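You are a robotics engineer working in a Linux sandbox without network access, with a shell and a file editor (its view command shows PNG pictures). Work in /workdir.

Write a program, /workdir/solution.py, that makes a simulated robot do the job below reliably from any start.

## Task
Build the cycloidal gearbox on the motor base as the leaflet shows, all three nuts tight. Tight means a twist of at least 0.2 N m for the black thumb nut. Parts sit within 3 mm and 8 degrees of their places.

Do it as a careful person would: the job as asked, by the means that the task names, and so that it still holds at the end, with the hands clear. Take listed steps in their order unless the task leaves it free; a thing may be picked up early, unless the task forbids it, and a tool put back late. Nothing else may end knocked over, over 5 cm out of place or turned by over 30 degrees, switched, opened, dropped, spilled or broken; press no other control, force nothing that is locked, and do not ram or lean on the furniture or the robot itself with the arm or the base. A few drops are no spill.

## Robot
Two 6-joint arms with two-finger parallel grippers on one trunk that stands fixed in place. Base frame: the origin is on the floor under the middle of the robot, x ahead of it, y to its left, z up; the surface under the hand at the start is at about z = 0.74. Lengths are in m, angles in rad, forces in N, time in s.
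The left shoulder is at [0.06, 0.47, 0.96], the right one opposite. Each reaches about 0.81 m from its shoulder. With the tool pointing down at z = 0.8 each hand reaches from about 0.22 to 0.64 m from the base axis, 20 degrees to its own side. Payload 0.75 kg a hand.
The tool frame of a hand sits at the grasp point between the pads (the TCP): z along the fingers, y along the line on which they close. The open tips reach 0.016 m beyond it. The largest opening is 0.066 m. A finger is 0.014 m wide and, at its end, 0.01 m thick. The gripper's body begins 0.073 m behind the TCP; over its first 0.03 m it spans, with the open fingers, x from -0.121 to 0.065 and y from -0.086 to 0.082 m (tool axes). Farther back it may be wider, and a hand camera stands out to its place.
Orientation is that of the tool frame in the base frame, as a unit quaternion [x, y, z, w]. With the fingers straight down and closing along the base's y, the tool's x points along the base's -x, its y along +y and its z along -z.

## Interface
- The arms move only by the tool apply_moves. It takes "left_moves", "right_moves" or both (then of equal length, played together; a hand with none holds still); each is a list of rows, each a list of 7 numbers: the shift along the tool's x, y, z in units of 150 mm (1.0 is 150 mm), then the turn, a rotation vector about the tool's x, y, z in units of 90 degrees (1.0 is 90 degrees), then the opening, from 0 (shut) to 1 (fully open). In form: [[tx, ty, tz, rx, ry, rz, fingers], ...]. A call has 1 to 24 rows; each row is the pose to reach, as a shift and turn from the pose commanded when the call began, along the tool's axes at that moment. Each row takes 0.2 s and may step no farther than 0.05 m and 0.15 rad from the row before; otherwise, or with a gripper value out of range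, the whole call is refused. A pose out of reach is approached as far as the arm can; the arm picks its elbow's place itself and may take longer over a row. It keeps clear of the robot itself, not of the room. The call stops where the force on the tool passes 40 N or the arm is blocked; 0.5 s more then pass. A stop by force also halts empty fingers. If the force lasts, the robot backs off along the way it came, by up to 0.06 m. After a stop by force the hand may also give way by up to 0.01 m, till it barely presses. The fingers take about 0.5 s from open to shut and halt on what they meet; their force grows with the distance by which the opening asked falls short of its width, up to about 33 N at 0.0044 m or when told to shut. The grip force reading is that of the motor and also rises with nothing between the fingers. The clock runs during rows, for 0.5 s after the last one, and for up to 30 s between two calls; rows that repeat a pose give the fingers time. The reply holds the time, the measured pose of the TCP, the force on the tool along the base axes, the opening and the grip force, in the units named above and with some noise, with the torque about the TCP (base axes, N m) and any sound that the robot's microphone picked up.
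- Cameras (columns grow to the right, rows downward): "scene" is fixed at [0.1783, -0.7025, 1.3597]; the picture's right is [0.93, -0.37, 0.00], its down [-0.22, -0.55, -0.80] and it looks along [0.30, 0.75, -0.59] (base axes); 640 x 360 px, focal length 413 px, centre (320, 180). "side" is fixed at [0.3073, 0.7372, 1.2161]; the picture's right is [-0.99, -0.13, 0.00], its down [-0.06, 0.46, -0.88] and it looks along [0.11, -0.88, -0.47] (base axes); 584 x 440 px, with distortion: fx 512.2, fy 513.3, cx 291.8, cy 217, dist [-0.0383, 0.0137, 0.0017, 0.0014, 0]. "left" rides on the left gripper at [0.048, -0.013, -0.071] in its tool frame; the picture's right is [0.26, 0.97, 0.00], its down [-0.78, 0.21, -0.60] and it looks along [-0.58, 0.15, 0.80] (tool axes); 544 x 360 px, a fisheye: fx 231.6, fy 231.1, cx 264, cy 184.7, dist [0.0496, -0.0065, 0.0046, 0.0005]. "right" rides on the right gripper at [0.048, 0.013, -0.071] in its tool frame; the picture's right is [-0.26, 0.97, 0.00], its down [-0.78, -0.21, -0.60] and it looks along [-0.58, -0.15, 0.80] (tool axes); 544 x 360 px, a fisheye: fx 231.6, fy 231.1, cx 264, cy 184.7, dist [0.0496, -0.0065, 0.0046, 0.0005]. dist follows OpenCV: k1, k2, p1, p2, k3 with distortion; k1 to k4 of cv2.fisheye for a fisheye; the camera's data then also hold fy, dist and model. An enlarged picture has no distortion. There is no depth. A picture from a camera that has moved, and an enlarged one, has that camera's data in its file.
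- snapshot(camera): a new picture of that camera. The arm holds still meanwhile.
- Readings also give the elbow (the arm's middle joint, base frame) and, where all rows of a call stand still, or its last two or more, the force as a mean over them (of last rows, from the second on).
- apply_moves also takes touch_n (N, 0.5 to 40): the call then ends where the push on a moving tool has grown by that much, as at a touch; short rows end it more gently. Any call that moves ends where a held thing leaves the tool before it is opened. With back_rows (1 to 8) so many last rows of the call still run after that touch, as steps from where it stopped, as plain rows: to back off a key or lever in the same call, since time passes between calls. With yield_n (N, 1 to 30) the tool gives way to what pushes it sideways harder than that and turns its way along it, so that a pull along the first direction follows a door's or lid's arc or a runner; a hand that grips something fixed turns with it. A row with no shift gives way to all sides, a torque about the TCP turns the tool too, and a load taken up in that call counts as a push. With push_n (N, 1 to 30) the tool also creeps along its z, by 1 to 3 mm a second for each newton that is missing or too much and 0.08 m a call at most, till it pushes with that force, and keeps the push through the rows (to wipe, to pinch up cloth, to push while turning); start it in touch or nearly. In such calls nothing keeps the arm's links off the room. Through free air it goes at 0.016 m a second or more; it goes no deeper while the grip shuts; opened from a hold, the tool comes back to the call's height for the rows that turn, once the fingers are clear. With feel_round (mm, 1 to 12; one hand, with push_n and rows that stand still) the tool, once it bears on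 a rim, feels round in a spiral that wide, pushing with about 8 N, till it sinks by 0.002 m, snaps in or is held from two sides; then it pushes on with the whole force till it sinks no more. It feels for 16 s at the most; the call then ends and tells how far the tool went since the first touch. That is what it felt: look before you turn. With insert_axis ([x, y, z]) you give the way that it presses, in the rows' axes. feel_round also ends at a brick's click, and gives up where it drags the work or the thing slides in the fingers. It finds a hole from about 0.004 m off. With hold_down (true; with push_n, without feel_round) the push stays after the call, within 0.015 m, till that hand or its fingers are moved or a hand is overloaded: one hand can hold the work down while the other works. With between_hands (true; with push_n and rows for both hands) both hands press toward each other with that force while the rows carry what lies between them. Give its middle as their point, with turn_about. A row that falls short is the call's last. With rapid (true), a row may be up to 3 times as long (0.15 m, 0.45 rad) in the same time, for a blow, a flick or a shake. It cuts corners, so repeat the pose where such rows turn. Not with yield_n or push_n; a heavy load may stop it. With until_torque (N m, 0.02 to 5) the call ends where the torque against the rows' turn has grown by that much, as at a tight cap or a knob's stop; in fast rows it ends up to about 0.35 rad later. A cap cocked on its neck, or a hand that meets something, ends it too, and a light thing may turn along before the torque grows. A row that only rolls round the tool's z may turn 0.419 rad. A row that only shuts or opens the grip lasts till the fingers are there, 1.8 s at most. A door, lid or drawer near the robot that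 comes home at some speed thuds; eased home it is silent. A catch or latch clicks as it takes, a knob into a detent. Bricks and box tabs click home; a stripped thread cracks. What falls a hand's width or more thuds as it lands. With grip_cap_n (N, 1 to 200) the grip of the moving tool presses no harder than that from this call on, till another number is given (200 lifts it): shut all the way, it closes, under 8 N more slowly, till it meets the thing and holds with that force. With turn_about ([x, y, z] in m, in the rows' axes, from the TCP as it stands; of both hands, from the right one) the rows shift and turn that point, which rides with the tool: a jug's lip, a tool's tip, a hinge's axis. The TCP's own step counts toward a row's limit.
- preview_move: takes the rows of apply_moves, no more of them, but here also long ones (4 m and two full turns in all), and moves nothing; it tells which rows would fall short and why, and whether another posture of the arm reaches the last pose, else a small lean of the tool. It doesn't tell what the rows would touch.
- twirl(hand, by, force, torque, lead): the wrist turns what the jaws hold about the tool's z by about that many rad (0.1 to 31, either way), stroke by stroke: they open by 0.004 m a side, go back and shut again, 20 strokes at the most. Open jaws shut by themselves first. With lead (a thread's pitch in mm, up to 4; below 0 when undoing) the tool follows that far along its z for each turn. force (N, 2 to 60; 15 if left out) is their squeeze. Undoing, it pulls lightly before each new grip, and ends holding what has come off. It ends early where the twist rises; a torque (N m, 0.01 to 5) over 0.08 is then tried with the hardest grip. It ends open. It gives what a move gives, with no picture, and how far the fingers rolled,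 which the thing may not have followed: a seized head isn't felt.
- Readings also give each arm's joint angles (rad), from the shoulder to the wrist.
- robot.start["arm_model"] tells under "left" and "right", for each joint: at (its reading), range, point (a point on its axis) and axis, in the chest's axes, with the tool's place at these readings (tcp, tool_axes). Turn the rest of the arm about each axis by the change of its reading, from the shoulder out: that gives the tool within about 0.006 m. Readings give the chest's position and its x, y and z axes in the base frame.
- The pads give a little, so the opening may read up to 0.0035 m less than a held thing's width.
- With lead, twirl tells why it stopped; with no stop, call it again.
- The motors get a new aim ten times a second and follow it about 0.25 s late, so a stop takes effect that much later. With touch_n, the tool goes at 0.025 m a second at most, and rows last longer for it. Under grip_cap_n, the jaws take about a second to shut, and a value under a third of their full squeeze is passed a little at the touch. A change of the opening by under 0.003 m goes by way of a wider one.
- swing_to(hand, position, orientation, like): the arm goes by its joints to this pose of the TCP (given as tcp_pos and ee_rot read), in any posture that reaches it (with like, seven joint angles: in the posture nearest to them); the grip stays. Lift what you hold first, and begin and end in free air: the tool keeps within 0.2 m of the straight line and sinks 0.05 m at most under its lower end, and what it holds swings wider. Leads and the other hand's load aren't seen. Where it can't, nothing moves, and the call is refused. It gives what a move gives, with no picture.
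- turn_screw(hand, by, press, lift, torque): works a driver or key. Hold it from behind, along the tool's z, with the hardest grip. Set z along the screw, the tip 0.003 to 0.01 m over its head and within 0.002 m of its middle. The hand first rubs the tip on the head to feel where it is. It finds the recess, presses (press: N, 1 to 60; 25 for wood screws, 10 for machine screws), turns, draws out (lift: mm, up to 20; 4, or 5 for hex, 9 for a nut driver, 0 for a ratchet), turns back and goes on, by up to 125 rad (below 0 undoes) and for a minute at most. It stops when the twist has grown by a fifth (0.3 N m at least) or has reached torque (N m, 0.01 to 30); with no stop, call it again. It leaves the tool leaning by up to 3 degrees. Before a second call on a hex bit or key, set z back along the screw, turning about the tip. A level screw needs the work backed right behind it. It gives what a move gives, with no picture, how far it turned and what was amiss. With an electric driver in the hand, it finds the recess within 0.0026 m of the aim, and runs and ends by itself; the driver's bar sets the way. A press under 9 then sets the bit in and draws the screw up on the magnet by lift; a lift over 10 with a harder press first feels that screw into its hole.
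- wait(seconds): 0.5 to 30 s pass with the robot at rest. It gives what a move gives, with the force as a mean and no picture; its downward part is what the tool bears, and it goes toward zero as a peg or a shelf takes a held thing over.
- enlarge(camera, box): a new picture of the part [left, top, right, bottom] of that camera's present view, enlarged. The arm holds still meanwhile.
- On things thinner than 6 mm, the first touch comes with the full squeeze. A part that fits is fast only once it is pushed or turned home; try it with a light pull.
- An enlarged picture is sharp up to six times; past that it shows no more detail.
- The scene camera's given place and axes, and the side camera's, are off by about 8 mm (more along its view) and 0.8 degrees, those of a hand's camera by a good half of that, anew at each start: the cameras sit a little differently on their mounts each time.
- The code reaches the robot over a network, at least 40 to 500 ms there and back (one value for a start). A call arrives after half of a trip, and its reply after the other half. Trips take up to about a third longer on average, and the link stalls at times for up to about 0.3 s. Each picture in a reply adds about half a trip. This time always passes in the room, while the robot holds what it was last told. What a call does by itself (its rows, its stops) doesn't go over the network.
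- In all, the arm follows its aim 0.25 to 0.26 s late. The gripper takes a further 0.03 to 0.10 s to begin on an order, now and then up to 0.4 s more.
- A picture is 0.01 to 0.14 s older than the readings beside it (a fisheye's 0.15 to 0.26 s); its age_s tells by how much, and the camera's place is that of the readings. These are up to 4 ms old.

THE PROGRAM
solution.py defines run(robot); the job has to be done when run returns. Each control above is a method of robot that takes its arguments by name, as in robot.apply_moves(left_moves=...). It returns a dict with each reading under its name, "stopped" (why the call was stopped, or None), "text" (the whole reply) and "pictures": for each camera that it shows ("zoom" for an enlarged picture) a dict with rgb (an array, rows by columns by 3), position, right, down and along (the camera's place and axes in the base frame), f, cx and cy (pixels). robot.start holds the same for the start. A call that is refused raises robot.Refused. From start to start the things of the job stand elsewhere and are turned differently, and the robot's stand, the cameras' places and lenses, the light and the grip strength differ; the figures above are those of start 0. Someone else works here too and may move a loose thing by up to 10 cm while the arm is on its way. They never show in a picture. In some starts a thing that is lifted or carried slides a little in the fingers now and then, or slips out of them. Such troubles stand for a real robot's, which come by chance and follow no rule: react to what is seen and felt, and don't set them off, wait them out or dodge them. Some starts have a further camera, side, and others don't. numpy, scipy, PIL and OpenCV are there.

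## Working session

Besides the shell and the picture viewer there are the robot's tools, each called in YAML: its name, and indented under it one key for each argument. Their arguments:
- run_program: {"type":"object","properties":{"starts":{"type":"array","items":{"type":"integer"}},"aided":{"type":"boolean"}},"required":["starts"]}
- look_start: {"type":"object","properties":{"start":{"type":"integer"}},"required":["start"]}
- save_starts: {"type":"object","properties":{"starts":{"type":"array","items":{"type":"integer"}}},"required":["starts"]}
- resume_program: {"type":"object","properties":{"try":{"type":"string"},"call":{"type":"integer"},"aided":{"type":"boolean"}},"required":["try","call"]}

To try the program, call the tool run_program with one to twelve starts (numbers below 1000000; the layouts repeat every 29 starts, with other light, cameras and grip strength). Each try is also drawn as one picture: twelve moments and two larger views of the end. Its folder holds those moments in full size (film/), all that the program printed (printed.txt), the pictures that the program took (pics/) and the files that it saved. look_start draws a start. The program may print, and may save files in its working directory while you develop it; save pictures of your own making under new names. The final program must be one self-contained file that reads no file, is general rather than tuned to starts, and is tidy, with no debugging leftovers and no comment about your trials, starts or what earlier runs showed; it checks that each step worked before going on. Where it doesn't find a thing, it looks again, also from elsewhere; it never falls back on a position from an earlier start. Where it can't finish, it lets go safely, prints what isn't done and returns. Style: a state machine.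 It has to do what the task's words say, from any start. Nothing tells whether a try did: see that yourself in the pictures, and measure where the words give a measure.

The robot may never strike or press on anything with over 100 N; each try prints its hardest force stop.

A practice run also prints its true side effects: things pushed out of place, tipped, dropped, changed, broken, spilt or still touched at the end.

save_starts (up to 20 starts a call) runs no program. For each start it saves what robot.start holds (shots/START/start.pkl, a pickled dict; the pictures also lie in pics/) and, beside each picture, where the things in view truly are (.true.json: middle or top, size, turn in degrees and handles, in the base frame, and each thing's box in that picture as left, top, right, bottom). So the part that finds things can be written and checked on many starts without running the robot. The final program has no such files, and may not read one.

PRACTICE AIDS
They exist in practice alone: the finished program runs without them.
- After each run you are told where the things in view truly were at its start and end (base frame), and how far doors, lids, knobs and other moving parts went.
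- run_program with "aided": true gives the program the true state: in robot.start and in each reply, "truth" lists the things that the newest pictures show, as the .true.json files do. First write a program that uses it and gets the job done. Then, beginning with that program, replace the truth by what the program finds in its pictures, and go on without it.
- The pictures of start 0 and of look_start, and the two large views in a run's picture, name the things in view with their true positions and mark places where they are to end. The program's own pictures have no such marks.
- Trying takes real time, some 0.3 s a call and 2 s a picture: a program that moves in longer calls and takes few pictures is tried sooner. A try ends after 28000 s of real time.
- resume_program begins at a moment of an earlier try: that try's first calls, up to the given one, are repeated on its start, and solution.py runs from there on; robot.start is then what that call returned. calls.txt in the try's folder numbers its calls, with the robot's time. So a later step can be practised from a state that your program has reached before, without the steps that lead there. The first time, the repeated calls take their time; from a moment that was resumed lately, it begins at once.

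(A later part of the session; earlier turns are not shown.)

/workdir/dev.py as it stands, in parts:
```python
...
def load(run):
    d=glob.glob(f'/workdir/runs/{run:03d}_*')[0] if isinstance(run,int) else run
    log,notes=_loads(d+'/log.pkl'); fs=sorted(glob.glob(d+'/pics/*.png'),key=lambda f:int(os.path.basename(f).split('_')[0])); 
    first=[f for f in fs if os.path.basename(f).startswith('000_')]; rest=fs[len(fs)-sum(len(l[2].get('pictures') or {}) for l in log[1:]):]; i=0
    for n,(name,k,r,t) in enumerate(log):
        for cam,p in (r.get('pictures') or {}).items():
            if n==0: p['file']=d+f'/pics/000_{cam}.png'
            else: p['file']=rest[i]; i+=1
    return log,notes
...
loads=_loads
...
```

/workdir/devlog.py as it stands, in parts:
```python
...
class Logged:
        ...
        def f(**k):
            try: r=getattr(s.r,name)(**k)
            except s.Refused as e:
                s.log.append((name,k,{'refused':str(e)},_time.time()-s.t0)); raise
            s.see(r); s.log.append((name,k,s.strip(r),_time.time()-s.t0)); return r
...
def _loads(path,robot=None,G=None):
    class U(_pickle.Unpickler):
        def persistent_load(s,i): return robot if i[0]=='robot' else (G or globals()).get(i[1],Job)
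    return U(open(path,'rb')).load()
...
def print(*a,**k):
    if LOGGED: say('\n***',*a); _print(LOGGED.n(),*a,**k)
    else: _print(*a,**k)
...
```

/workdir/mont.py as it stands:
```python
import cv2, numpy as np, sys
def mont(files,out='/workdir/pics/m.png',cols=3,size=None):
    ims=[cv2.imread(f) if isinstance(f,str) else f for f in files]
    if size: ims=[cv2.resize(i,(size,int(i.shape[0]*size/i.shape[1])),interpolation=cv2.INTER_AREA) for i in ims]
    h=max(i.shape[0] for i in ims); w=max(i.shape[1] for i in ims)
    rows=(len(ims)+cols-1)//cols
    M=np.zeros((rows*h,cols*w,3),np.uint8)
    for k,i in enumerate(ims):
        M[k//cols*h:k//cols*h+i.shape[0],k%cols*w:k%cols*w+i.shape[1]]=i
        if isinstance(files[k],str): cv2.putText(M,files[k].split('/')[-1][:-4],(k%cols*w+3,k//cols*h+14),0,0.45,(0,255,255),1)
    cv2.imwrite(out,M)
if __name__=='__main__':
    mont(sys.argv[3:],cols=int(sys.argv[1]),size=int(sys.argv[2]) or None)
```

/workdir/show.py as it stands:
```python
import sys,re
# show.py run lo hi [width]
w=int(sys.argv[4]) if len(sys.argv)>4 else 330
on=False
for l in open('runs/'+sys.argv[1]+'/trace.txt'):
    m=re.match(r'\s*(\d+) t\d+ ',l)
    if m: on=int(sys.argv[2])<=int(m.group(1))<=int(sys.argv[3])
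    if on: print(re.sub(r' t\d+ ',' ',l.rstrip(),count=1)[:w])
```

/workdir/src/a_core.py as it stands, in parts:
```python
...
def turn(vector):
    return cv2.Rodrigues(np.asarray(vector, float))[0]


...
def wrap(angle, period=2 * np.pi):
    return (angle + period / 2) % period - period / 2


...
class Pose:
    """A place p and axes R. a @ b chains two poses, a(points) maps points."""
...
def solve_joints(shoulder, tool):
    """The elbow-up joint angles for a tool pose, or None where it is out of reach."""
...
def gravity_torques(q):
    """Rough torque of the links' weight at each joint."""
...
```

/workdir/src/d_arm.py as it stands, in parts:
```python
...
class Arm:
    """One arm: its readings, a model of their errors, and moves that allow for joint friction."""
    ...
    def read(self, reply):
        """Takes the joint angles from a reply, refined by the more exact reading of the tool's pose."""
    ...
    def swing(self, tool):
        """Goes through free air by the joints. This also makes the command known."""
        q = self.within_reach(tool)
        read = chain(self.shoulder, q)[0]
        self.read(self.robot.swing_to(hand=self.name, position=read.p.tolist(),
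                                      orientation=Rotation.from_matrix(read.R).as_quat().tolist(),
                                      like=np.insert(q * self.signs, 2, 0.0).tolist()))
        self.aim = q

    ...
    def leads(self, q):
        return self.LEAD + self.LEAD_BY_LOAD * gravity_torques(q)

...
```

```bash
cd /workdir && cat tr.py; ls runs/040_start14/ | tr '\n' ' '; python3 tr.py runs/040_start14 runs/040_start14/ck_707.pkl 707 772
```

```text
from dev import *
def calls(run,ck,lo,hi,first=0):
    log,notes=load(run); j=loads(ck)
    for n in range(lo,min(hi,len(log))):
        name,k,r,t=log[n]
        h=[x for x in ('left','right') if x+'_moves' in k or k.get('hand')==x]
        if not h or 'refused' in r: print(n,name,r.get('refused','')); continue
        h=h[0]; a=[x for x in j.arms if x.name==h][0]
        a.read({**r,'stopped':None}); T=j.base.inverse()@a.tool
        print(n,name[:5],h[0],{x.replace(h+'_',''):(len(y) if isinstance(y,list) else y) for x,y in k.items() if x not in('hand','position','orientation','like')},'t%.0f'%t,r['t'],(T.p*1e3).round(1),'tilt %.2f'%np.arccos(-T.R[2,2]),a.q.round(2),'w%.1f'%(a.width*1e3),r[h+'_contact_force'],r[h+'_ft_torque'],r.get('stopped') or '')
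    return log,notes,j
if __name__=='__main__': calls(sys.argv[1],sys.argv[2],int(sys.argv[3]),int(sys.argv[4]))
calls.txt ck_118.pkl ck_138.pkl ck_159.pkl ck_183.pkl ck_207.pkl ck_229.pkl ck_248.pkl ck_272.pkl ck_305.pkl ck_327.pkl ck_352.pkl ck_376.pkl ck_404.pkl ck_427.pkl ck_554.pkl ck_577.pkl ck_64.pkl ck_687.pkl ck_707.pkl ck_741.pkl ck_747.pkl ck_761.pkl ck_766.pkl ck_771.pkl ck_809.pkl ck_814.pkl ck_819.pkl ck_824.pkl ck_832.pkl ck_840.pkl ck_878.pkl ck_883.pkl ck_888.pkl ck_893.pkl ck_901.pkl ck_96.pkl film film.png log.pkl pics printed.txt solution.py trace.txt 707 enlarge 
708 apply r {'moves': 15} t2782 1364.2 [  24.1 -219.1  280.9] tilt 0.30 [ 0.59  0.3   1.11 -0.    1.41 -0.02] w30.9 [10.3, 7.6, 3.6] [0.19, -0.17, 0.03] 
709 apply r {'moves': 15} t2785 1367.8 [-191.6 -449.5  255.7] tilt 0.01 [ 0.28 -0.51  2.06 -0.06  1.58  0.1 ] w30.9 [6.4, 1.4, 3.1] [0.13, -0.21, 0.05] 
710 apply l {'moves': 15} t2788 1371.6 [ 19.3 172.4 243.5] tilt 0.20 [-0.54  0.37  1.12 -0.08  1.5  -0.05] w35.4 [-10.8, 5.7, -3.7] [0.19, 0.18, -0.04] 
711 apply l {'moves': 15} t2792 1375.2 [55.8  3.6 85. ] tilt 0.32 [-0.73  0.9   0.75 -0.07  1.22 -0.02] w35.4 [0.1, 0.1, 3.2] [0.17, 0.12, 0.0] 
712 enlarge 
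713 apply l {'moves': 8} t2796 1377.9 [55.4  5.6 60.6] tilt 0.32 [-0.73  0.9   0.81 -0.08  1.15 -0.03] w35.4 [2.3, -1.5, 3.6] [0.14, 0.2, 0.01] 
714 apply l {'moves': 1} t2797 1378.7 [55.4  6.1 59.9] tilt 0.32 [-0.73  0.9   0.81 -0.08  1.15 -0.03] w35.4 [-3.0, 2.3, -1.3] [-0.16, -0.16, 0.05] 
715 apply l {'moves': 7} t2798 1380.6 [55.2  6.1 58.2] tilt 0.32 [-0.73  0.9   0.82 -0.08  1.14 -2.69] w35.4 [1.4, -1.7, -0.7] [0.05, 0.02, -0.01] 
716 apply l {'moves': 1, 'grip_cap_n': 14} t2803 1382.0 [54.9  6.1 58.4] tilt 0.32 [-0.73  0.9   0.82 -0.08  1.15 -2.7 ] w25.1 [-5.4, 4.1, -0.7] [-0.18, -0.09, 0.0] 
717 apply l {'moves': 14} t2815 1385.3 [55.   5.8 61. ] tilt 0.32 [-0.73  0.9   0.81 -0.08  1.15  2.63] w25.0 [-3.3, 1.9, -1.3] [-0.06, 0.01, 0.02] 
718 apply l {'moves': 1, 'grip_cap_n': 200} t2818 1386.6 [55.5  5.5 61.5] tilt 0.32 [-0.73  0.9   0.81 -0.08  1.15  2.64] w36.0 [-9.1, 6.9, -2.8] [-0.13, -0.17, 0.04] 
719 apply l {'moves': 14} t2821 1390.1 [55.5  6.9 58.8] tilt 0.32 [-0.73  0.9   0.82 -0.08  1.14 -2.7 ] w36.0 [-4.2, 3.2, -2.2] [-0.01, -0.02, -0.06] 
720 apply l {'moves': 1, 'grip_cap_n': 14} t2824 1391.4 [55.2  6.2 59.5] tilt 0.32 [-0.73  0.9   0.82 -0.08  1.15 -2.7 ] w26.2 [-4.5, 3.7, -0.2] [-0.24, 0.02, 0.03] 
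721 apply l {'moves': 14} t2837 1394.8 [55.9  4.9 62.2] tilt 0.32 [-0.73  0.9   0.81 -0.08  1.15  2.63] w26.0 [6.3, -5.4, 3.9] [0.11, 0.16, 0.05] 
722 apply l {'moves': 1, 'grip_cap_n': 200} t2839 1395.8 [56.   5.1 62. ] tilt 0.32 [-0.73  0.9   0.81 -0.08  1.15  2.65] w35.8 [-3.4, 2.7, -0.9] [-0.11, -0.16, 0.04] 
723 apply l {'moves': 14} t2841 1399.1 [55.6  5.8 60.7] tilt 0.32 [-0.73  0.9   0.82 -0.08  1.15 -2.69] w35.8 [5.9, -5.7, 0.3] [0.1, 0.19, 0.02] 
724 apply l {'moves': 1, 'grip_cap_n': 14} t2844 1400.6 [55.3  5.3 60.7] tilt 0.32 [-0.73  0.9   0.82 -0.08  1.14 -2.7 ] w26.3 [0.1, -0.3, 0.6] [-0.11, -0.14, 0.03] 
725 apply l {'moves': 14} t2854 1403.9 [54.6  5.3 62. ] tilt 0.32 [-0.73  0.9   0.82 -0.08  1.15  2.63] w26.3 [-2.2, 2.6, 0.4] [-0.07, 0.01, 0.08] 
726 apply l {'moves': 1, 'grip_cap_n': 200} t2856 1405.2 [55.5  5.7 63.1] tilt 0.32 [-0.73  0.9   0.81 -0.08  1.15  2.65] w36.1 [-10.1, 7.7, -1.9] [-0.1, -0.16, 0.0] 
727 apply l {'moves': 14} t2859 1408.6 [55.9  4.8 63.6] tilt 0.33 [-0.73  0.9   0.82 -0.08  1.14 -2.69] w36.1 [7.0, -7.8, 1.0] [0.12, 0.19, 0.0] 
728 apply l {'moves': 1, 'grip_cap_n': 14} t2861 1409.9 [55.   5.1 61.9] tilt 0.32 [-0.73  0.9   0.82 -0.08  1.14 -2.7 ] w26.0 [-3.9, 2.1, 0.6] [-0.15, -0.17, 0.04] 
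729 apply l {'moves': 14} t2872 1413.3 [54.5  5.5 63.9] tilt 0.32 [-0.73  0.9   0.81 -0.08  1.16  2.64] w25.7 [2.6, -3.9, 2.9] [0.21, 0.16, 0.0] 
730 apply l {'moves': 1, 'grip_cap_n': 200} t2874 1414.3 [55.9  5.1 64.3] tilt 0.33 [-0.73  0.9   0.81 -0.08  1.15  2.64] w35.6 [0.7, -1.4, 0.3] [0.11, -0.02, 0.01] 
731 apply l {'moves': 14} t2877 1417.6 [55.7  5.3 63.5] tilt 0.32 [-0.73  0.9   0.82 -0.08  1.15 -2.69] w35.6 [4.7, -3.9, 1.0] [0.07, 0.22, -0.02] 
732 apply l {'moves': 1, 'grip_cap_n': 14} t2880 1418.8 [55.   4.8 63.6] tilt 0.32 [-0.73  0.9   0.81 -0.08  1.15 -2.7 ] w25.7 [-0.6, 0.0, 1.2] [0.08, 0.0, 0.04] 
733 apply l {'moves': 14} t2888 1422.2 [54.7  5.5 62.8] tilt 0.32 [-0.73  0.9   0.82 -0.08  1.15  2.64] w25.4 [-6.7, 3.9, 0.5] [0.07, 0.11, 0.03] 
734 apply l {'moves': 1, 'grip_cap_n': 200} t2890 1423.2 [55.   5.8 62.9] tilt 0.32 [-0.73  0.9   0.82 -0.08  1.15  2.65] w35.4 [-9.1, 6.5, -2.0] [-0.06, -0.19, 0.05] 
735 apply l {'moves': 14} t2893 1426.8 [55.9  5.2 64.7] tilt 0.33 [-0.73  0.9   0.81 -0.08  1.15 -2.69] w35.4 [4.7, -4.9, 1.8] [0.19, 0.14, -0.03] 
736 apply l {'moves': 1, 'grip_cap_n': 14} t2897 1428.4 [55.2  4.1 64.1] tilt 0.33 [-0.73  0.9   0.82 -0.08  1.14 -2.7 ] w25.3 [9.7, -9.2, 4.2] [0.16, 0.15, -0.01] 
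737 apply l {'moves': 14} t2913 1432.2 [55.   4.8 67.3] tilt 0.33 [-0.73  0.89  0.81 -0.08  1.15  2.64] w22.5 [2.5, -2.5, 7.3] [0.11, 0.18, 0.05] 
738 apply l {'moves': 1, 'grip_cap_n': 200} t2917 1433.5 [55.   5.6 65.4] tilt 0.32 [-0.73  0.89  0.82 -0.08  1.15  2.65] w35.4 [-10.5, 7.9, -2.3] [-0.2, -0.12, 0.02] 
739 apply l {'moves': 14} t2920 1436.9 [55.7  5.4 65.7] tilt 0.33 [-0.73  0.89  0.82 -0.08  1.14 -2.69] w35.4 [3.1, -3.4, 1.2] [0.18, 0.13, 0.0] 
740 apply l {'moves': 1, 'grip_cap_n': 14} t2925 1438.2 [54.9  4.7 65.6] tilt 0.33 [-0.73  0.89  0.82 -0.08  1.15 -2.7 ] w25.3 [-6.9, 4.7, 0.5] [-0.15, -0.03, 0.05] 
741 apply l {'moves': 14} t2939 1440.7 [54.7  3.2 70.9] tilt 0.34 [-0.74  0.88  0.82 -0.08  1.15  0.29] w0.1 [5.1, -4.7, 0.9] [0.04, 0.06, 0.0] stopped in row 10 (left hand): the held thing left the tool; the commanded pose is now the measured one
742 wait 
743 apply l {'moves': 1, 'grip_cap_n': 200} t2950 1443.4 [57.5  5.5 71. ] tilt 0.34 [-0.73  0.88  0.82 -0.08  1.14  0.29] w7.6 [9.4, -7.1, 2.9] [0.15, 0.13, 0.0] 
744 apply l {'moves': 5} t2953 1445.0 [ 60.7   8.1 146.6] tilt 0.34 [-0.72  0.9   0.53 -0.08  1.42  0.28] w8.0 [-11.8, 10.1, -3.7] [-0.12, -0.11, 0.02] 
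745 swing l {} t2954 1445.8 [ 57.8  11.  157.1] tilt 0.32 [-0.72  0.91  0.47 -0.08  1.48  0.28] w8.0 [-15.2, 12.4, -3.9] [-0.08, -0.18, 0.09] 
746 apply l {'moves': 11} t2958 1449.4 [ 53.4   4.  121.2] tilt 0.39 [-0.77  0.81  0.81  0.03  1.18 -0.3 ] w50.0 [16.4, -15.2, 0.1] [0.08, 0.21, -0.01] 
747 enlarge 
748 apply l {'moves': 13} t2964 1453.8 [55.4  4.6 84.8] tilt 0.30 [-0.73  0.92  0.7  -0.08  1.26 -0.02] w35.9 [1.3, -1.8, 3.9] [0.23, 0.11, -0.04] 
749 enlarge 
750 apply l {'moves': 8} t2968 1456.5 [55.6  5.  60.3] tilt 0.30 [-0.73  0.93  0.77 -0.07  1.19 -0.02] w35.9 [2.4, -1.9, 3.3] [0.15, 0.14, 0.0] 
751 apply l {'moves': 1} t2969 1457.3 [55.5  5.  60.1] tilt 0.30 [-0.73  0.93  0.77 -0.08  1.19 -0.02] w35.9 [3.4, -2.7, -1.6] [-0.11, -0.13, 0.0] 
752 apply l {'moves': 7} t2970 1459.3 [55.5  4.7 60.6] tilt 0.30 [-0.73  0.93  0.76 -0.08  1.19 -2.69] w35.9 [-8.7, 7.4, -2.4] [-0.12, -0.17, 0.0] 
753 apply l {'moves': 1, 'grip_cap_n': 14} t2975 1460.9 [55.2  4.1 60.7] tilt 0.30 [-0.73  0.93  0.77 -0.08  1.19 -2.69] w25.7 [-5.6, 3.6, 0.4] [-0.12, -0.13, 0.03] 
754 apply l {'moves': 14} t2994 1464.8 [55.4  5.1 61.3] tilt 0.30 [-0.73  0.92  0.77 -0.07  1.19  2.66] w25.3 [-1.2, -1.0, -0.3] [0.15, 0.2, -0.01] 
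755 apply l {'moves': 1, 'grip_cap_n': 200} t2997 1465.8 [55.5  4.9 62.7] tilt 0.30 [-0.73  0.92  0.76 -0.07  1.19  2.66] w36.7 [-9.8, 8.6, -1.9] [-0.13, -0.16, 0.0] 
756 apply l {'moves': 7} t2999 1467.7 [55.5  5.1 61.3] tilt 0.30 [-0.73  0.92  0.77 -0.07  1.19 -0.01] w36.7 [-6.6, 6.0, -1.6] [-0.11, -0.05, 0.02] 
757 apply l {'moves': 5} t3000 1469.3 [55.6  5.3 86. ] tilt 0.30 [-0.73  0.92  0.7  -0.07  1.27 -0.02] w36.7 [3.9, -4.1, -4.0] [0.03, -0.04, 0.03] 
758 enlarge 
759 apply l {'moves': 6} t3004 1471.7 [54.2  5.2 83.5] tilt 0.30 [-0.73  0.91  0.71 -0.08  1.26 -0.02] w44.4 [0.0, 0.2, -3.8] [-0.09, -0.15, -0.03] 
760 enlarge 
761 apply l {'moves': 13} t3010 1475.5 [55.6  1.5 65.3] tilt 0.31 [-0.8   1.04  0.53  0.13  1.38 -0.81] w44.4 [10.7, -11.3, 1.3] [0.11, 0.22, 0.01] 
762 wait 
763 apply l {'moves': 6} t3013 1478.1 [ 56.9   2.1 120.6] tilt 0.34 [-0.8   1.08  0.27  0.13  1.57 -0.79] w44.4 [-5.9, 5.1, 0.6] [-0.12, -0.16, 0.01] 
764 swing l {} t3014 1479.1 [ 48.7  10.8 100.5] tilt 0.28 [-0.8   1.03  0.43  0.13  1.53 -0.79] w44.4 [3.0, -2.3, -4.7] [-0.06, -0.2, -0.03] 
765 apply l {'moves': 12} t3018 1482.7 [ 53.9   5.3 119.9] tilt 0.39 [-0.77  0.8   0.82  0.03  1.18 -0.31] w50.5 [1.2, 0.0, 2.0] [0.14, 0.09, -0.03] 
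766 enlarge 
767 apply l {'moves': 13} t3025 1487.1 [53.9  5.  81.3] tilt 0.30 [-0.73  0.91  0.72 -0.08  1.25 -0.02] w36.4 [-8.9, 7.8, -0.7] [-0.07, -0.16, 0.04] 
768 enlarge 
769 apply l {'moves': 6} t3030 1489.5 [54.3  5.7 81.2] tilt 0.30 [-0.73  0.91  0.72 -0.08  1.25 -0.02] w44.2 [6.3, -4.2, -2.9] [-0.14, -0.11, -0.01] 
770 enlarge 
771 apply l {'moves': 13} t3036 1493.3 [55.8  1.  70.9] tilt 0.31 [-0.8   1.04  0.5   0.13  1.4  -0.8 ] w44.2 [6.8, -6.9, 1.0] [0.15, 0.19, 0.01] 
```

```bash
cd /workdir && cat > u1.py <<'E'
from dev import *
run,ck,lo,hi=sys.argv[1],sys.argv[2],int(sys.argv[3]),int(sys.argv[4])
log,notes=_loads(run+'/log.pkl') if False else loads(run+'/log.pkl')
j=loads(ck)
# follow the command of each arm
cmd={}
for n,(name,k,r,t) in enumerate(log[:hi]):
    if 'refused' in r: continue
    for a in j.arms:
        h=a.name
        if name=='swing_to' and k['hand']==h: cmd[h]=Pose(k['position'],Rotation.from_quat(k['orientation']).as_matrix())
        if h+'_moves' in k:
            rows=np.array(k[h+'_moves']); P=[cmd[h]@Pose(x[:3]*.15,turn(x[3:6]*np.pi/2)) for x in rows]; cmd[h]=P[-1]
            if n>=lo:
                a.read({**r,'stopped':None}); Q=[solve_joints(a.shoulder,p) for p in P]
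                print(n,h[0],len(rows),'q',a.q.round(3),'aim-q',((wrap(Q[-1]-a.q))*1e3).round(0),'leads',(a.leads(a.q)*1e3).round(0).tolist(),r['text'][:100].replace('\n',' ') if '-t' in sys.argv else '')
                if '-v' in sys.argv:
                    for q in Q: print('      ',None if q is None else q.round(3))
        elif n>=lo and name=='wait' and h in cmd:
            a.read({**r,'stopped':None}); print(n,'wait',h[0],a.q.round(3))
E
python3 u1.py runs/040_start14 runs/040_start14/ck_707.pkl 759 763 -v -t;  python3 u1.py runs/040_start2 runs/040_start2/ck_710.pkl 855 862 -v -t
```

```text
759 l 6 q [-0.733  0.913  0.712 -0.079  1.262 -0.019] aim-q [ -3. -50.  -2.  -0.  -5.  -6.] leads [[2.0, -6.0, 0.0, 3.0, 2.0, 3.0], [-2.0, -50.0, -13.0, -3.0, -5.0, -3.0]] t: 1471.7 left_tcp_pos: [0.5135, 0.0415, 0.8871] left_ee_rot: [0.339, 0.931, -0.083, 0.104] left_con
       [-0.733  0.861  0.695 -0.075  1.263 -0.019]
       [-0.733  0.861  0.696 -0.075  1.263 -0.019]
       [-0.736  0.863  0.706 -0.08   1.26  -0.025]
       [-0.736  0.863  0.706 -0.08   1.26  -0.025]
       [-0.736  0.863  0.71  -0.08   1.256 -0.025]
       [-0.736  0.863  0.71  -0.08   1.256 -0.025]
761 l 13 q [-0.8    1.039  0.532  0.133  1.381 -0.81 ] aim-q [ -3. -32.  -7.   5.   1.  -5.] leads [[2.0, -6.0, 0.0, 3.0, 2.0, 3.0], [-2.0, -51.0, -13.0, -3.0, -5.0, -3.0]] t: 1475.5 left_tcp_pos: [0.5151, 0.0384, 0.8664] left_ee_rot: [0.001, 0.993, -0.022, 0.113] left_con
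       [-0.735  0.907  0.699 -0.076  1.264 -0.022]
       [-0.748  0.912  0.695 -0.036  1.266 -0.16 ]
       [-0.76   0.923  0.677  0.004  1.278 -0.295]
       [-0.772  0.941  0.647  0.041  1.303 -0.429]
       [-0.783  0.968  0.6    0.076  1.34  -0.559]
       [-0.794  1.005  0.532  0.107  1.391 -0.683]
       [-0.803  1.062  0.423  0.135  1.465 -0.799]
       [-0.803  1.013  0.458  0.135  1.441 -0.802]
       [-0.803  1.01   0.477  0.136  1.425 -0.806]
       [-0.803  1.008  0.495  0.136  1.41  -0.809]
       [-0.803  1.007  0.51   0.137  1.395 -0.812]
       [-0.803  1.007  0.525  0.138  1.382 -0.815]
       [-0.803  1.007  0.525  0.138  1.382 -0.815]
762 wait r [ 0.278 -0.525  2.067 -0.062  1.578  0.105]
762 wait l [-0.801  1.039  0.532  0.133  1.381 -0.81 ]
855 l 1 q [-0.698  1.04   0.544 -0.225  1.359  0.83 ] aim-q [  1. -18. -14.  -2.  -3.   2.] leads [[2.0, -6.0, 0.0, 3.0, 2.0, 3.0], [-2.0, -51.0, -13.0, -3.0, -5.0, -3.0]] t: 1592.1 left_tcp_pos: [0.5134, 0.0325, 0.8657] left_ee_rot: [0.675, 0.723, -0.105, 0.106] left_con
       [-0.697  1.022  0.53  -0.228  1.356  0.832]
856 l 10 q [-0.762  0.924  0.691 -0.023  1.255  0.044] aim-q [ -1. -54.   1.  -1.  -5.  -4.] leads [[2.0, -6.0, 0.0, 3.0, 2.0, 3.0], [-2.0, -50.0, -13.0, -3.0, -5.0, -3.0]] t: 1594.7 left_tcp_pos: [0.5118, 0.0329, 0.8873] left_ee_rot: [0.386, 0.912, -0.058, 0.123] left_con
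       [-0.697  1.034  0.531 -0.222  1.361  0.827]
       [-0.697  1.038  0.497 -0.221  1.393  0.821]
       [-0.696  1.046  0.456 -0.219  1.428  0.815]
       [-0.709  0.956  0.551 -0.194  1.361  0.696]
       [-0.718  0.925  0.608 -0.165  1.317  0.571]
       [-0.729  0.901  0.648 -0.133  1.285  0.442]
       [-0.74   0.885  0.674 -0.098  1.263  0.31 ]
       [-0.752  0.874  0.689 -0.061  1.252  0.175]
       [-0.763  0.87   0.692 -0.024  1.251  0.04 ]
       [-0.763  0.87   0.692 -0.024  1.251  0.04 ]
857 l 6 q [-0.76   0.923  0.683 -0.03   1.262  0.038] aim-q [  1. -55.  15.  -0. -15.   2.] leads [[2.0, -6.0, 0.0, 3.0, 2.0, 3.0], [-2.0, -50.0, -13.0, -3.0, -5.0, -3.0]] t: 1596.7 left_tcp_pos: [0.5121, 0.0325, 0.8906] left_ee_rot: [0.383, 0.914, -0.062, 0.123] left_con
       [-0.763  0.874  0.678 -0.024  1.257  0.04 ]
       [-0.763  0.874  0.674 -0.024  1.262  0.04 ]
       [-0.759  0.868  0.697 -0.03   1.247  0.04 ]
       [-0.759  0.868  0.697 -0.03   1.247  0.04 ]
       [-0.759  0.868  0.697 -0.03   1.247  0.04 ]
       [-0.759  0.868  0.697 -0.03   1.247  0.04 ]
859 l 13 q [-0.825  1.057  0.539  0.171  1.361 -0.748] aim-q [ -2. -12.  -4.   3.  -5.  -0.] leads [[2.0, -6.0, 0.0, 3.0, 2.0, 3.0], [-2.0, -51.0, -13.0, -3.0, -5.0, -3.0]] t: 1600.7 left_tcp_pos: [0.5099, 0.0316, 0.8543] left_ee_rot: [0.048, 0.991, -0.005, 0.125] left_con
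       [-0.762  0.917  0.67  -0.027  1.247  0.035]
       [-0.774  0.921  0.668  0.011  1.248 -0.099]
       [-0.786  0.931  0.654  0.048  1.275 -0.233]
       [-0.797  0.948  0.628  0.083  1.296 -0.364]
       [-0.808  0.971  0.589  0.116  1.327 -0.492]
       [-0.818  1.003  0.533  0.145  1.371 -0.616]
       [-0.827  1.048  0.451  0.171  1.43  -0.734]
       [-0.827  1.002  0.48   0.172  1.409 -0.737]
       [-0.827  1.     0.496  0.172  1.394 -0.74 ]
       [-0.827  1.     0.51   0.173  1.381 -0.743]
       [-0.827  1.     0.523  0.173  1.368 -0.745]
       [-0.827  1.045  0.535  0.174  1.355 -0.748]
       [-0.827  1.045  0.535  0.174  1.355 -0.748]
860 l 4 q [-0.825  1.056  0.504  0.171  1.376 -0.741] aim-q [ -2. -55.  18.   3. -20.  -1.] leads [[2.0, -6.0, 0.0, 3.0, 2.0, 3.0], [-2.0, -51.0, -13.0, -3.0, -5.0, -3.0]] t: 1602.1 left_tcp_pos: [0.5129, 0.0289, 0.8663] left_ee_rot: [0.049, 0.99, -0.012, 0.133] left_cont
       [-0.827  1.006  0.527  0.174  1.355 -0.745]
       [-0.827  1.003  0.525  0.174  1.355 -0.743]
       [-0.827  1.001  0.523  0.174  1.355 -0.742]
       [-0.827  1.001  0.523  0.174  1.355 -0.742]
861 wait r [ 0.258 -0.514  2.042 -0.04   1.588  0.082]
861 wait l [-0.825  1.055  0.504  0.171  1.376 -0.741]
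```

```bash
cd /workdir && cat > u2.py <<'E'
from dev import *
import pickle
out=[]
for run in sorted(glob.glob('runs/040_*')+glob.glob('runs/038_*')):
    log,notes=loads(run+'/log.pkl')
    class R: start={**log[0][2]}
    arms=[Arm(R,n) for n in ('right','left')]
    cmd={}; last={}
    for n,(name,k,r,t) in enumerate(log):
        if 'refused' in r or 'left_tcp_pos' not in r: continue
        for a in arms:
            h=a.name
            if r.get('stopped'): cmd.pop(h,None)
            if name=='swing_to' and k['hand']==h: cmd[h]=Pose(k['position'],Rotation.from_quat(k['orientation']).as_matrix())
            q0=a.q.copy(); a.read({**r,'stopped':None})
            if h+'_moves' in k and h in cmd:
                rows=np.array(k[h+'_moves']); P=[cmd[h]]+[cmd[h]@Pose(x[:3]*.15,turn(x[3:6]*np.pi/2)) for x in rows]; cmd[h]=P[-1]
                Q=[solve_joints(a.shoulder,p) for p in P]
                if any(q is None for q in Q): continue
                out.append((run,n,h,np.array(Q),q0,a.q.copy(),a.width))
pickle.dump(out,open('/tmp/u2.pkl','wb')); print(len(out))
E
python3 u2.py; cat > u3.py <<'E'
from dev import *
out=pickle.load(open('/tmp/u2.pkl','rb'))
for j in (1,2,4):
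  for sgn in (1,-1):
    print('joint',j,'dir',sgn)
    for lo,hi in ((0.3,.6),(.6,.75),(.75,.9),(.9,1.2),(1.2,1.6),(1.6,2.5)):
        s='  q2 %.2f '%lo
        for run in sorted({o[0] for o in out}):
            v=[]
            for r,n,h,Q,q0,q,w in out:
                if r!=run or not lo<q[2]<hi or len(Q)<4: continue
                d=np.diff(Q[:,j])*sgn
                if (d[-5:]>=-1e-5).all() and (q[j]-q0[j])*sgn>0.01 and (Q[-1,j]*sgn>=(Q[:,j]*sgn).max()-1e-4):
                    v.append(Q[-1,j]-q[j]-(Arm.LEAD+Arm.LEAD_BY_LOAD*gravity_torques(q))[int(sgn<0),j])
            s+=' %5.1f±%4.1f(%3d)'%(np.median(v)*1e3,np.std(v)*1e3,len(v)) if v else ' '*16
        print(s)
E
python3 u3.py
```

```text
5641
joint 1 dir 1
  q2 0.30   -6.1±13.0( 14)  -6.9± 9.5( 19)  -9.9±15.0(  6)  -5.0±13.0(  5)  -4.9±10.2(  7)  -8.4±11.0( 18) -14.0±10.8( 19)  -9.3±12.3( 16)
  q2 0.60   -0.8± 3.8(  7)  -8.3± 6.4( 12)  -5.0± 5.6(  9)  -4.0± 7.2( 16)  -3.7± 5.2(  5)  -2.8± 4.8( 16) -11.1± 7.4( 48) -13.0± 6.6( 28)
  q2 0.75   -3.1± 3.6( 18)  -4.5± 4.6( 27)  -3.1± 7.1( 22)  -1.9± 4.5( 36)  -1.2± 4.7( 20)  -2.2± 3.8( 25)  -3.6± 7.5( 32)  -2.4± 3.4( 20)
  q2 0.90   -1.8± 4.0( 37)  -1.0± 4.4( 48)  -2.1± 3.3( 30)   0.6± 2.5( 21)   2.4± 3.3( 34)  -0.4± 3.5( 51)  -0.1± 3.4( 32)  -0.2± 3.7( 28)
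  q2 1.20   -0.2± 4.3( 43)   0.2± 3.0( 22)  -0.4± 2.9( 19)   1.2± 2.1( 29)   2.1± 2.5( 22)   1.1± 2.5( 26)   0.4± 2.8( 31)   0.4± 3.2( 23)
  q2 1.60   -0.3± 3.0( 20)   0.5± 3.2( 28)   1.0± 2.2( 11)   2.6± 1.6( 13)   1.2± 1.4( 12)   0.7± 2.3( 10)   1.5± 1.7( 11)   1.8± 1.7( 19)
joint 1 dir -1
  q2 0.30   15.0±11.2(  9)   0.7± 9.5(  7)  -5.3± 0.0(  1)  -5.6± 9.3(  4)  -3.7± 0.0(  1)   4.3± 9.1( 20)  -1.0± 8.4(  8)   2.1± 8.3(  4)
  q2 0.60   -3.8± 8.4(  4)   0.7± 9.8( 24)   5.9±10.0(  8)  -2.5± 8.9( 13)  -2.1± 4.2( 11)  -2.5± 5.2(  9)   7.5±10.1( 53)   2.8±11.6( 40)
  q2 0.75   -5.2± 4.7(  9)  -1.2± 5.4( 27)  -0.7± 8.4( 19)  -2.6± 6.8( 23)  -2.5± 2.5( 21)  -4.0± 4.1( 21)   4.2±10.0( 38)  -4.1± 2.6( 22)
  q2 0.90   -3.0± 8.8( 29)  -4.1± 3.9( 35)   0.2± 3.7( 23)  -3.0± 2.5( 20)  -2.9± 2.8( 30)  -1.8± 3.5( 39)  -2.4± 2.8( 31)  -5.4± 3.0( 28)
  q2 1.20   -1.1± 4.0( 41)  -1.1± 3.0( 30)  -2.1± 3.6( 15)  -2.8± 2.7( 25)  -2.1± 2.3( 18)  -1.4± 2.4( 32)  -4.0± 3.8( 17)  -5.4± 2.4( 16)
  q2 1.60    1.0±97.9( 49)   0.7± 2.5( 41)  -0.8± 3.6( 13)   1.1± 2.9( 24)   0.2± 2.5( 27)   1.7± 2.9( 32)  -0.4± 3.6( 24)  -2.3± 3.5( 33)
joint 2 dir 1
  q2 0.30  -36.4±11.0(  4)   5.5±14.4(  7) -17.0± 0.0(  1)   0.1±22.8(  2)                   3.3±12.7( 15)  -3.7± 7.0(  7)  22.9± 5.4(  3)
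  q2 0.60   -4.5± 5.0(  6)  -5.5± 8.3( 25)  -0.1±10.4(  9)  -1.2± 6.1( 10)  -1.4± 4.7(  8)   0.4± 6.3( 10)   1.0± 7.0( 54)   6.7± 9.1( 46)
  q2 0.75    0.4± 6.8( 13)   0.3± 5.1( 30)   0.5± 7.6( 32)  -2.5± 7.8( 28)  -4.5± 4.8( 37)  -0.9± 7.4( 38)  -0.3± 6.3( 51)   2.8± 5.3( 39)
  q2 0.90    3.5±50.8( 36)   3.8± 6.8( 39)   0.7± 6.8( 30)  -1.2± 6.0( 24)  -2.5± 5.2( 38)  -1.3± 6.5( 52)  -1.8± 6.4( 34)   4.6± 6.2( 33)
  q2 1.20    0.3± 5.9( 45)   1.2± 5.1( 33)   0.2± 6.0( 19)   1.6± 4.1( 25)  -0.8± 3.0( 15)   0.3± 3.8( 35)  -1.5± 4.8( 22)   4.6± 3.8( 19)
  q2 1.60    0.7±40.9( 57)   2.6± 3.2( 46)   0.6± 3.9( 19)   0.1± 2.5( 22)   0.0± 2.3( 14)  -0.8± 2.6( 34)   1.6± 2.8( 20)   2.0± 4.4( 36)
joint 2 dir -1
  q2 0.30  -11.1±17.4( 15)  -0.4±18.3( 22)  23.1±24.4(  4)   3.7± 7.9(  7)   9.1±19.3(  7)   7.3±15.6( 17)   0.3±15.8( 12)   7.8±24.6( 17)
  q2 0.60    3.6±13.7(  4)  -5.4± 7.3( 11) -11.4± 7.6(  4)  -3.7± 4.9( 19)   3.5± 7.8(  6)  -2.3±10.5( 15)  -5.1±10.1( 40)   0.7± 8.9( 30)
  q2 0.75    0.8±11.1( 15)  -0.5± 6.3( 23)  -3.0± 7.6( 18)  -1.9± 5.1( 15)  -0.0± 5.9( 19)   3.5± 9.8( 14)  -2.6± 8.2( 34)   0.7± 6.3( 25)
  q2 0.90   -0.6±20.8( 24)  -1.9± 7.5( 35)  -1.9± 5.5( 20)  -3.7± 3.4( 17)  -2.4± 5.1( 31)  -4.6± 6.8( 37)  -2.4± 5.1( 25)   2.6± 6.8( 22)
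  q2 1.20   -1.4± 7.3( 33)  -1.6± 4.9( 13)  -2.4± 6.9( 11)  -2.8± 4.3( 23)  -3.0± 3.6( 13)  -1.3± 3.7( 14)   0.1± 7.8( 17)  -0.7± 6.2( 18)
  q2 1.60   -0.9±204.4( 12)  -2.5± 4.1(  9)  -2.0± 2.3(  5)  -5.8± 4.4(  3)  -1.1± 2.3(  4)   1.0± 3.8(  3)  -2.0± 2.4(  3)  -1.3± 4.0( 10)
joint 4 dir 1
  q2 0.30    4.3± 9.9( 17)   6.0± 5.7(  6)   2.9±12.1(  3)  10.8± 0.0(  1)  -2.2± 6.9(  5)  -0.6±11.3(  8)  -0.3± 8.9( 13)  -4.8± 8.9( 14)
  q2 0.60    1.0± 9.7(  4)   0.1± 5.1( 11)   9.7± 9.1(  3)  -0.5± 5.3( 17)  -4.8± 5.2(  5)   2.7± 6.5( 14)  -0.4± 7.3( 39)  -3.9± 7.3( 37)
  q2 0.75    0.9± 7.3( 15)  -1.8± 5.7( 22)  -0.6± 5.6( 23)  -1.4± 5.5( 22)  -0.6± 4.5( 20)  -1.1± 6.7( 17)   2.0± 6.5( 36)  -5.0± 5.7( 28)
  q2 0.90   -0.4±39.2( 28)   2.8± 5.8( 39)   1.2± 4.1( 20)   1.7± 3.7( 16)   0.0± 4.2( 27)   3.5± 4.8( 35)   1.8± 3.5( 25)  -4.3± 4.2( 24)
  q2 1.20    0.9± 4.6( 33)  -1.1± 5.6( 12)   1.8± 3.1(  9)   1.7± 4.8( 17)   3.5± 3.4( 12)   2.5± 2.1(  8)   1.6± 6.3( 13)  -0.4± 4.9(  9)
  q2 1.60    0.7±190.3( 22)   2.7± 4.0( 10)   1.8± 2.6(  9)  -0.5± 3.9(  8)  -1.0± 2.7(  9)  -2.9± 5.8(  4)   2.3± 1.6(  6)  -0.9± 4.3( 11)
joint 4 dir -1
  q2 0.30   10.4±14.1(  3)   2.0± 7.9(  7) -15.7± 0.0(  1)  -2.5± 2.7(  4)  -2.5± 0.4(  2)   4.8±12.4( 16)   2.2± 8.1(  8) -10.5±10.9(  4)
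  q2 0.60    0.7± 4.3(  5)   2.5± 6.3( 28)   1.8± 9.9( 10)   1.9± 4.6(  9)   0.1± 3.4( 13)  -0.5± 6.4( 16)  -1.2± 5.1( 53)  -2.5± 6.0( 55)
  q2 0.75   -1.1± 6.2( 18)   1.6± 5.0( 38)   1.3± 8.1( 37)   1.8± 6.3( 38)   2.3± 3.6( 46)   0.8± 5.8( 44)   0.1± 5.9( 64)  -1.4± 4.9( 44)
  q2 0.90    3.3± 5.0( 37)   0.0± 5.4( 40)   0.6± 5.5( 35)   0.8± 4.6( 33)   3.0± 4.6( 42)   1.9± 4.5( 65)   1.7± 5.1( 36)  -0.6± 3.6( 23)
  q2 1.20    2.4± 5.0( 60)   1.3± 4.8( 42)   0.9± 5.0( 26)   0.3± 3.2( 38)   0.5± 3.7( 25)   1.8± 3.7( 53)  -0.9± 4.9( 38)  -2.5± 3.6( 27)
  q2 1.60    1.1± 3.0( 50)  -0.0± 4.5( 46)   0.8± 4.1( 19)   2.8± 3.1( 24)   1.3± 3.8( 19)   2.1± 3.1( 29)  -1.2± 3.7( 19)  -0.2± 3.5( 26)
```

```bash
cd /workdir && python3 show.py 040_start15 165 262 520; echo ......; python3 show.py 040_start15 505 700 620
```

```text
  171 inspect base 0.70/950 (0.1,0.4,1.1,-0.3) seated 0.69 (0.1,-0.0,-0.7,0.0)
172 choose plan left tilt 0.00 cost 0.6
  172 approach roller [0.476 0.371] look 0.79 (0.0,-0.7,-1.5,0.0) plan left tilt 0.00 cost 0.6
  175 take go (0.8,-0.8,-0.3) look 0.81 (-0.2,0.1,-0.2,-0.0) go (1.0,-0.9,-0.6) w8.7 go (-1.4,1.0,-1.3)
  180 bring hand 0.86 (-0.1,-0.1,-0.4,1.1,-0.0) seat 0.2
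  183 insert hand 0.85 (0.1,-0.1,-0.4,-6.8,0.0) base 0.72/880 (-0.2,-0.3,-0.1,2.0) off (-1.7,-0.7,73.9,-3.6,-9.1,-1.9) go (-0.6,-0.7,-1.4) base 0.72/446 (0.2,0.1,-0.0,-3.3) off (-1.0,-0.9,15.5,-0.4,3.2,0.4) go (-0.7,0.7,-2.2) go (0.2,-0.1,-2.0) go (-0.2,-0.1,-2.0) go (0.2,-0.4,3.1) hand 0.79 (0.8,-0.0,1.6,58.9,-0.1) base 0.71/387 (0.2,-0.4,0.0,0.9) off (-0.6,0.3,-1.6,19.4,51.1,0.0) w14.5 go (0.7,-1.0,-1.8)
  193 inspect base 0.74/616 (-0.1,0.1,0.9,0.1) seated 0.68 (-0.0,-0.0,2.3,0.0)
*** Setback: the roller does not stay down on its seat
  194 recover
  197 survey
  228 take_stock [('ro', 0.487, 0.11), ('co', 0.583, -0.074), ('di', 0.669, 0.082), ('fl', 0.497, 0.233), ('nu', 0.441, -0.086), ('nu', 0.377, 0.037), ('nu', 0.672, -0.217), ('ro', 0.494, 0.428), ('ro', 0.755, 0.322)]
228 choose plan left tilt 0.22 cost 0.5
  229 approach roller [0.487 0.11 ] look 0.81 (-0.6,0.3,-1.8,0.0) plan left tilt 0.23 cost 0.6
  232 take go (0.3,1.0,0.3) look 0.85 (0.2,-0.2,-0.4,0.0) go (-0.1,0.5,0.4) w8.5 go (-0.2,0.7,-3.2)
  237 bring hand 0.87 (-0.8,0.2,1.1,4.3,0.2) seat 0.6
  239 insert hand 0.81 (-0.0,0.0,0.1,2.3,0.2) base 0.70/1165 (-0.6,0.5,0.7,0.4) off (0.5,-0.4,76.1,-2.6,-2.4,1.9) go (-0.5,-0.7,-1.5) base 0.72/993 (0.2,-0.2,0.6,-1.7) off (-0.6,-0.5,15.6,2.1,1.7,-0.6) go (-0.6,0.9,-2.7) go (1.1,-0.3,0.8) go (0.2,-0.2,-0.7) go (0.5,-0.7,2.3) hand 0.83 (0.7,0.0,-0.5,19.8,-0.2) base 0.72/852 (0.1,0.0,0.6,0.0) off (0.1,-0.2,-0.3,13.3,8.5,-2.3) w14.4 go (-0.0,-0.6,-1.7)
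  249 inspect base 0.72/1111 (-0.1,0.0,0.7,0.3) seated 0.71 (0.0,-0.1,-0.4,0.0)
250 choose plan left tilt 0.59 cost 3.2
  250 approach roller [0.755 0.322] look 0.30 (-2.0,-10.5,-1.4,0.0)
*** Setback: the roller is not where it was seen
  253 recover
  256 survey
......
  507 take go (-0.4,0.4,0.6) look 0.87 (-0.0,-0.1,-0.3,1.6) go (-0.7,0.7,-1.7) w22.4 go (-0.5,-0.3,-0.9)
  512 bring hand 0.86 (-1.0,-0.2,0.3,-1.2,1.6) seat 1.3
  515 insert hand 0.84 (0.0,-0.1,-0.0,-0.3,1.1) base 0.67/836 (0.2,-0.3,0.3,0.5) off (-0.6,-0.5,64.5,1.8,-1.0,-1.6) go (-0.8,0.1,-1.9) base 0.70/712 (-0.2,0.1,-0.5,-1.3) off (-0.6,0.2,32.9,2.4,-0.5,2.1) go (-0.8,0.5,-2.0) go (-0.5,-0.6,-0.7) go (0.0,0.3,-1.3) go (-0.5,0.4,-3.4) go (-0.4,0.3,1.5) go (-0.4,0.6,-2.9) go (0.7,0.2,1.9) go (1.0,-0.4,3.9) hand 0.81 (0.1,0.0,-0.0,3.8,-0.9) base 0.72/763 (0.8,-0.3,0.5,-0.7) off (0.4,-0.0,-0.1,1.7,-7.0,0.5) w28.7 go (-0.9,1.3,-1.8)
  529 inspect base 0.71/1192 (-0.4,0.1,0.8,2.2) seated 0.84 (0.3,0.1,0.1,-0.0)
530 choose plan left tilt 0.16 cost 0.1
  530 approach flange [0.497 0.233] look 0.81 (-0.4,-0.2,-0.9,-10.2) plan left tilt 0.16 cost 0.1
  533 take go (0.2,1.0,0.1) look 0.82 (0.3,-0.0,0.6,762.4) go (-0.7,1.2,-0.9) w18.7 go (-1.8,0.7,-2.8)
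  539 bring hand 0.74 (-0.1,0.8,-0.1,7.9,29.1) seat 0.1
  541 insert hand 0.75 (0.1,0.0,0.1,4.3,8.9) base 0.64/1013 (-0.0,0.3,0.5,-0.3) off (-2.4,0.3,61.0,4.9,4.4,-7.6) go (-0.5,1.0,-2.8) base 0.66/910 (0.0,-0.1,0.3,0.9) off (-0.5,1.3,24.4,14.1,9.3,-2.8) go (-1.0,0.7,-2.7) go (-1.7,2.0,-4.5) go (-0.6,-0.1,-2.3) go (0.7,0.5,0.6) go (1.7,-0.2,5.7) go (1.8,-0.6,6.1) hand 0.75 (1.1,0.2,-0.4,21.7,-63.2) base 0.68/903 (0.1,0.1,0.6,0.0) off (1.2,-0.7,8.2,1.7,8.3,64.7)
*** Setback: the flange stops 8 mm short of its seat
  551 recover
  554 bring hand 0.79 (-0.1,0.0,0.1,-1.0,76.6) seat 0.2
  556 insert hand 0.78 (0.0,0.0,0.1,0.9,56.3) base 0.66/992 (-0.4,-0.1,0.7,-2.1) off (0.2,0.4,60.3,7.1,7.0,-52.8) go (0.6,0.4,-1.0) base 0.69/923 (0.3,0.9,0.3,3.3) off (0.4,0.0,26.4,0.2,0.0,-7.7) go (0.7,0.3,-1.3) go (0.4,0.2,-2.9) go (0.4,-1.3,-1.6) go (0.7,0.2,0.9) go (1.3,-0.8,5.8) go (1.7,-1.3,6.1) hand 0.76 (0.6,-0.2,-0.2,12.4,-86.4) base 0.69/861 (-0.4,-1.2,0.6,-3.4) off (2.5,0.0,8.1,6.9,-9.3,94.2)
*** Setback: the flange stops 8 mm short of its seat
  566 recover
  569 bring hand 0.76 (-0.1,0.0,0.0,-1.5,65.6) seat 0.9
  571 insert hand 0.78 (0.1,0.0,-0.0,-0.0,88.1) base 0.64/1077 (0.5,0.4,0.4,3.0) off (-0.7,0.7,59.5,9.9,1.6,-89.3) go (-0.6,1.3,-2.6) base 0.65/896 (-0.2,-0.0,0.6,-1.5) off (-0.8,1.6,24.2,5.3,7.0,-4.8) go (0.5,0.6,-1.6) go (0.4,0.3,-1.8) go (-0.9,-0.1,-3.1) go (-1.0,0.1,0.4) go (0.0,-0.7,5.4) go (2.5,-0.9,5.6) hand 0.72 (1.2,0.2,-0.3,23.9,-29.0) base 0.66/913 (0.2,0.1,0.4,0.3) off (1.7,-1.0,8.1,0.7,12.1,27.2)
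*** Setback: the flange stops 8 mm short of its seat
  581 recover
  584 put_aside stop 0.1 go (-0.8,-0.0,-0.5) go (-0.3,2.8,-3.2) go (0.2,0.3,-1.1) go (-0.3,-0.0,0.6) go (-0.1,-0.4,4.6) w24.6 go (-0.6,-0.2,-2.3)
  592 survey
  627 take_stock [('co', 0.583, -0.074), ('fl', 0.363, -0.042), ('nu', 0.441, -0.084), ('nu', 0.377, 0.036), ('nu', 0.672, -0.217)]
627 choose plan left tilt 0.17 cost 0.1
  628 approach flange [ 0.363 -0.042] look 0.81 (-1.9,2.2,0.4,852.7) plan left tilt 0.17 cost 0.1
  631 take go (0.0,-0.6,1.2) look 0.83 (-0.2,-0.2,0.1,-4.5) go (0.1,0.3,-0.6) w18.5 go (-0.5,1.3,-4.4)
  636 bring hand 0.83 (-0.7,0.1,0.0,2.2,4.5) seat 0.3
  638 insert hand 0.80 (0.1,0.0,-0.1,1.5,-2.3) base 0.70/1101 (-0.8,0.5,0.4,-0.9) off (0.2,-1.3,64.9,1.1,0.3,0.7) go (-0.2,0.2,-2.5) base 0.71/930 (-0.1,-0.2,0.5,-0.4) off (-0.2,0.3,24.4,-0.2,0.1,4.9) go (0.0,-0.6,-1.7) go (0.0,0.9,-2.2) go (0.5,0.4,-0.9) go (0.8,0.2,-1.3) go (0.2,0.4,-2.1) go (0.2,0.1,3.3) hand 0.82 (0.1,-0.1,0.0,2.7,3.1) base 0.72/827 (0.2,-0.0,0.5,-2.2) off (0.1,0.1,0.2,-0.6,-0.8,-7.5) w24.6 go (-1.3,1.6,-2.5)
  650 inspect base 0.57/1596 (-0.1,0.3,0.6,2.3) seated 0.82 (-0.2,0.1,0.2,-8.0)
651 choose plan right tilt 0.61 cost 1.0
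  653 approach cover [ 0.583 -0.074] look 0.74 (0.3,-0.2,0.1,19.7) plan right tilt 0.61 cost 1.0
  656 take go (-0.2,0.4,-0.3) look 0.72 (0.3,-0.1,-0.2,-1.8) go (-0.4,-0.4,-0.4) w34.7 go (-2.2,-0.9,-4.7)
  661 bring hand 0.67 (-0.7,0.4,-0.6,-9.8,-2.0)
*** Setback: there is no place to put the cover
  662 recover
  665 bring hand 0.65 (0.0,0.1,-0.1,20.8,7.6) seat 2.6
  667 insert hand 0.69 (0.1,0.0,-0.0,4.5,-0.9) base 0.68/1246 (0.0,-1.5,0.5,1.8) off (-1.7,-0.7,30.7,-16.8,8.8,-0.9) go (0.3,-1.5,-5.5) base 0.64/1245 (-0.0,-0.0,0.8,0.1) off (0.1,-1.7,31.1,-5.0,9.4,2.8) go (-0.2,-1.2,-2.2) go (-1.5,-0.3,-3.9) go (-1.7,-1.2,-4.8) go (-0.5,-0.9,-4.7) go (-0.9,-1.0,-2.2) go (-1.0,-0.9,-2.3) go (-0.8,-0.2,-1.3) go (0.3,0.7,3.0) hand 0.71 (0.0,-0.1,0.1,-9.8,-11.9) base 0.68/1061 (0.1,0.3,0.4,0.2) off (0.4,0.5,0.3,7.8,-18.8,2.7) w40.7 go (0.5,-0.4,-3.6)
  681 inspect base 0.64/1211 (-0.3,-0.4,0.9,-1.2) seated 0.72 (0.1,0.2,0.6,-0.3)
682 choose plan left tilt 0.05 cost 0.0
  684 approach nut [0.377 0.036] look 0.84 (0.4,0.2,-0.5,-0.0) plan left tilt 0.05 cost 0.0
  687 take go (-0.5,-0.1,-0.2) look 0.86 (0.2,0.2,0.3,0.0) go (-1.1,1.4,-0.8) w24.6 go (-0.4,1.0,-1.4)
  692 bring hand 0.86 (-0.2,0.8,-0.2,2.0,0.1) seat 0.0
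  694 insert hand 0.83 (0.0,-0.0,-0.0,0.9,-0.1) base 0.58/852 (0.6,1.4,-0.2,0.2) off (-1.8,-1.8,25.8,1.5,-6.3,0.8) go (-0.3,-0.6,-1.9) base 0.58/808 (-0.2,-0.0,-0.3,-2.4) off (-0.2,-0.7,12.3,-2.0,4.2,2.6) go (0.3,-0.1,-1.4) go (-0.0,0.3,-1.0) go (-0.5,-0.3,-0.9) go (-0.3,-0.3,3.3) hand 0.81 (-0.0,0.1,0.1,4.7,0.1) base 0.58/806 (0.3,-0.3,-0.1,-1.0) off (-0.5,-0.1,0.1,3.7,-0.1,-0.1) w31.4 go (-0.3,-1.0,0.9)
```

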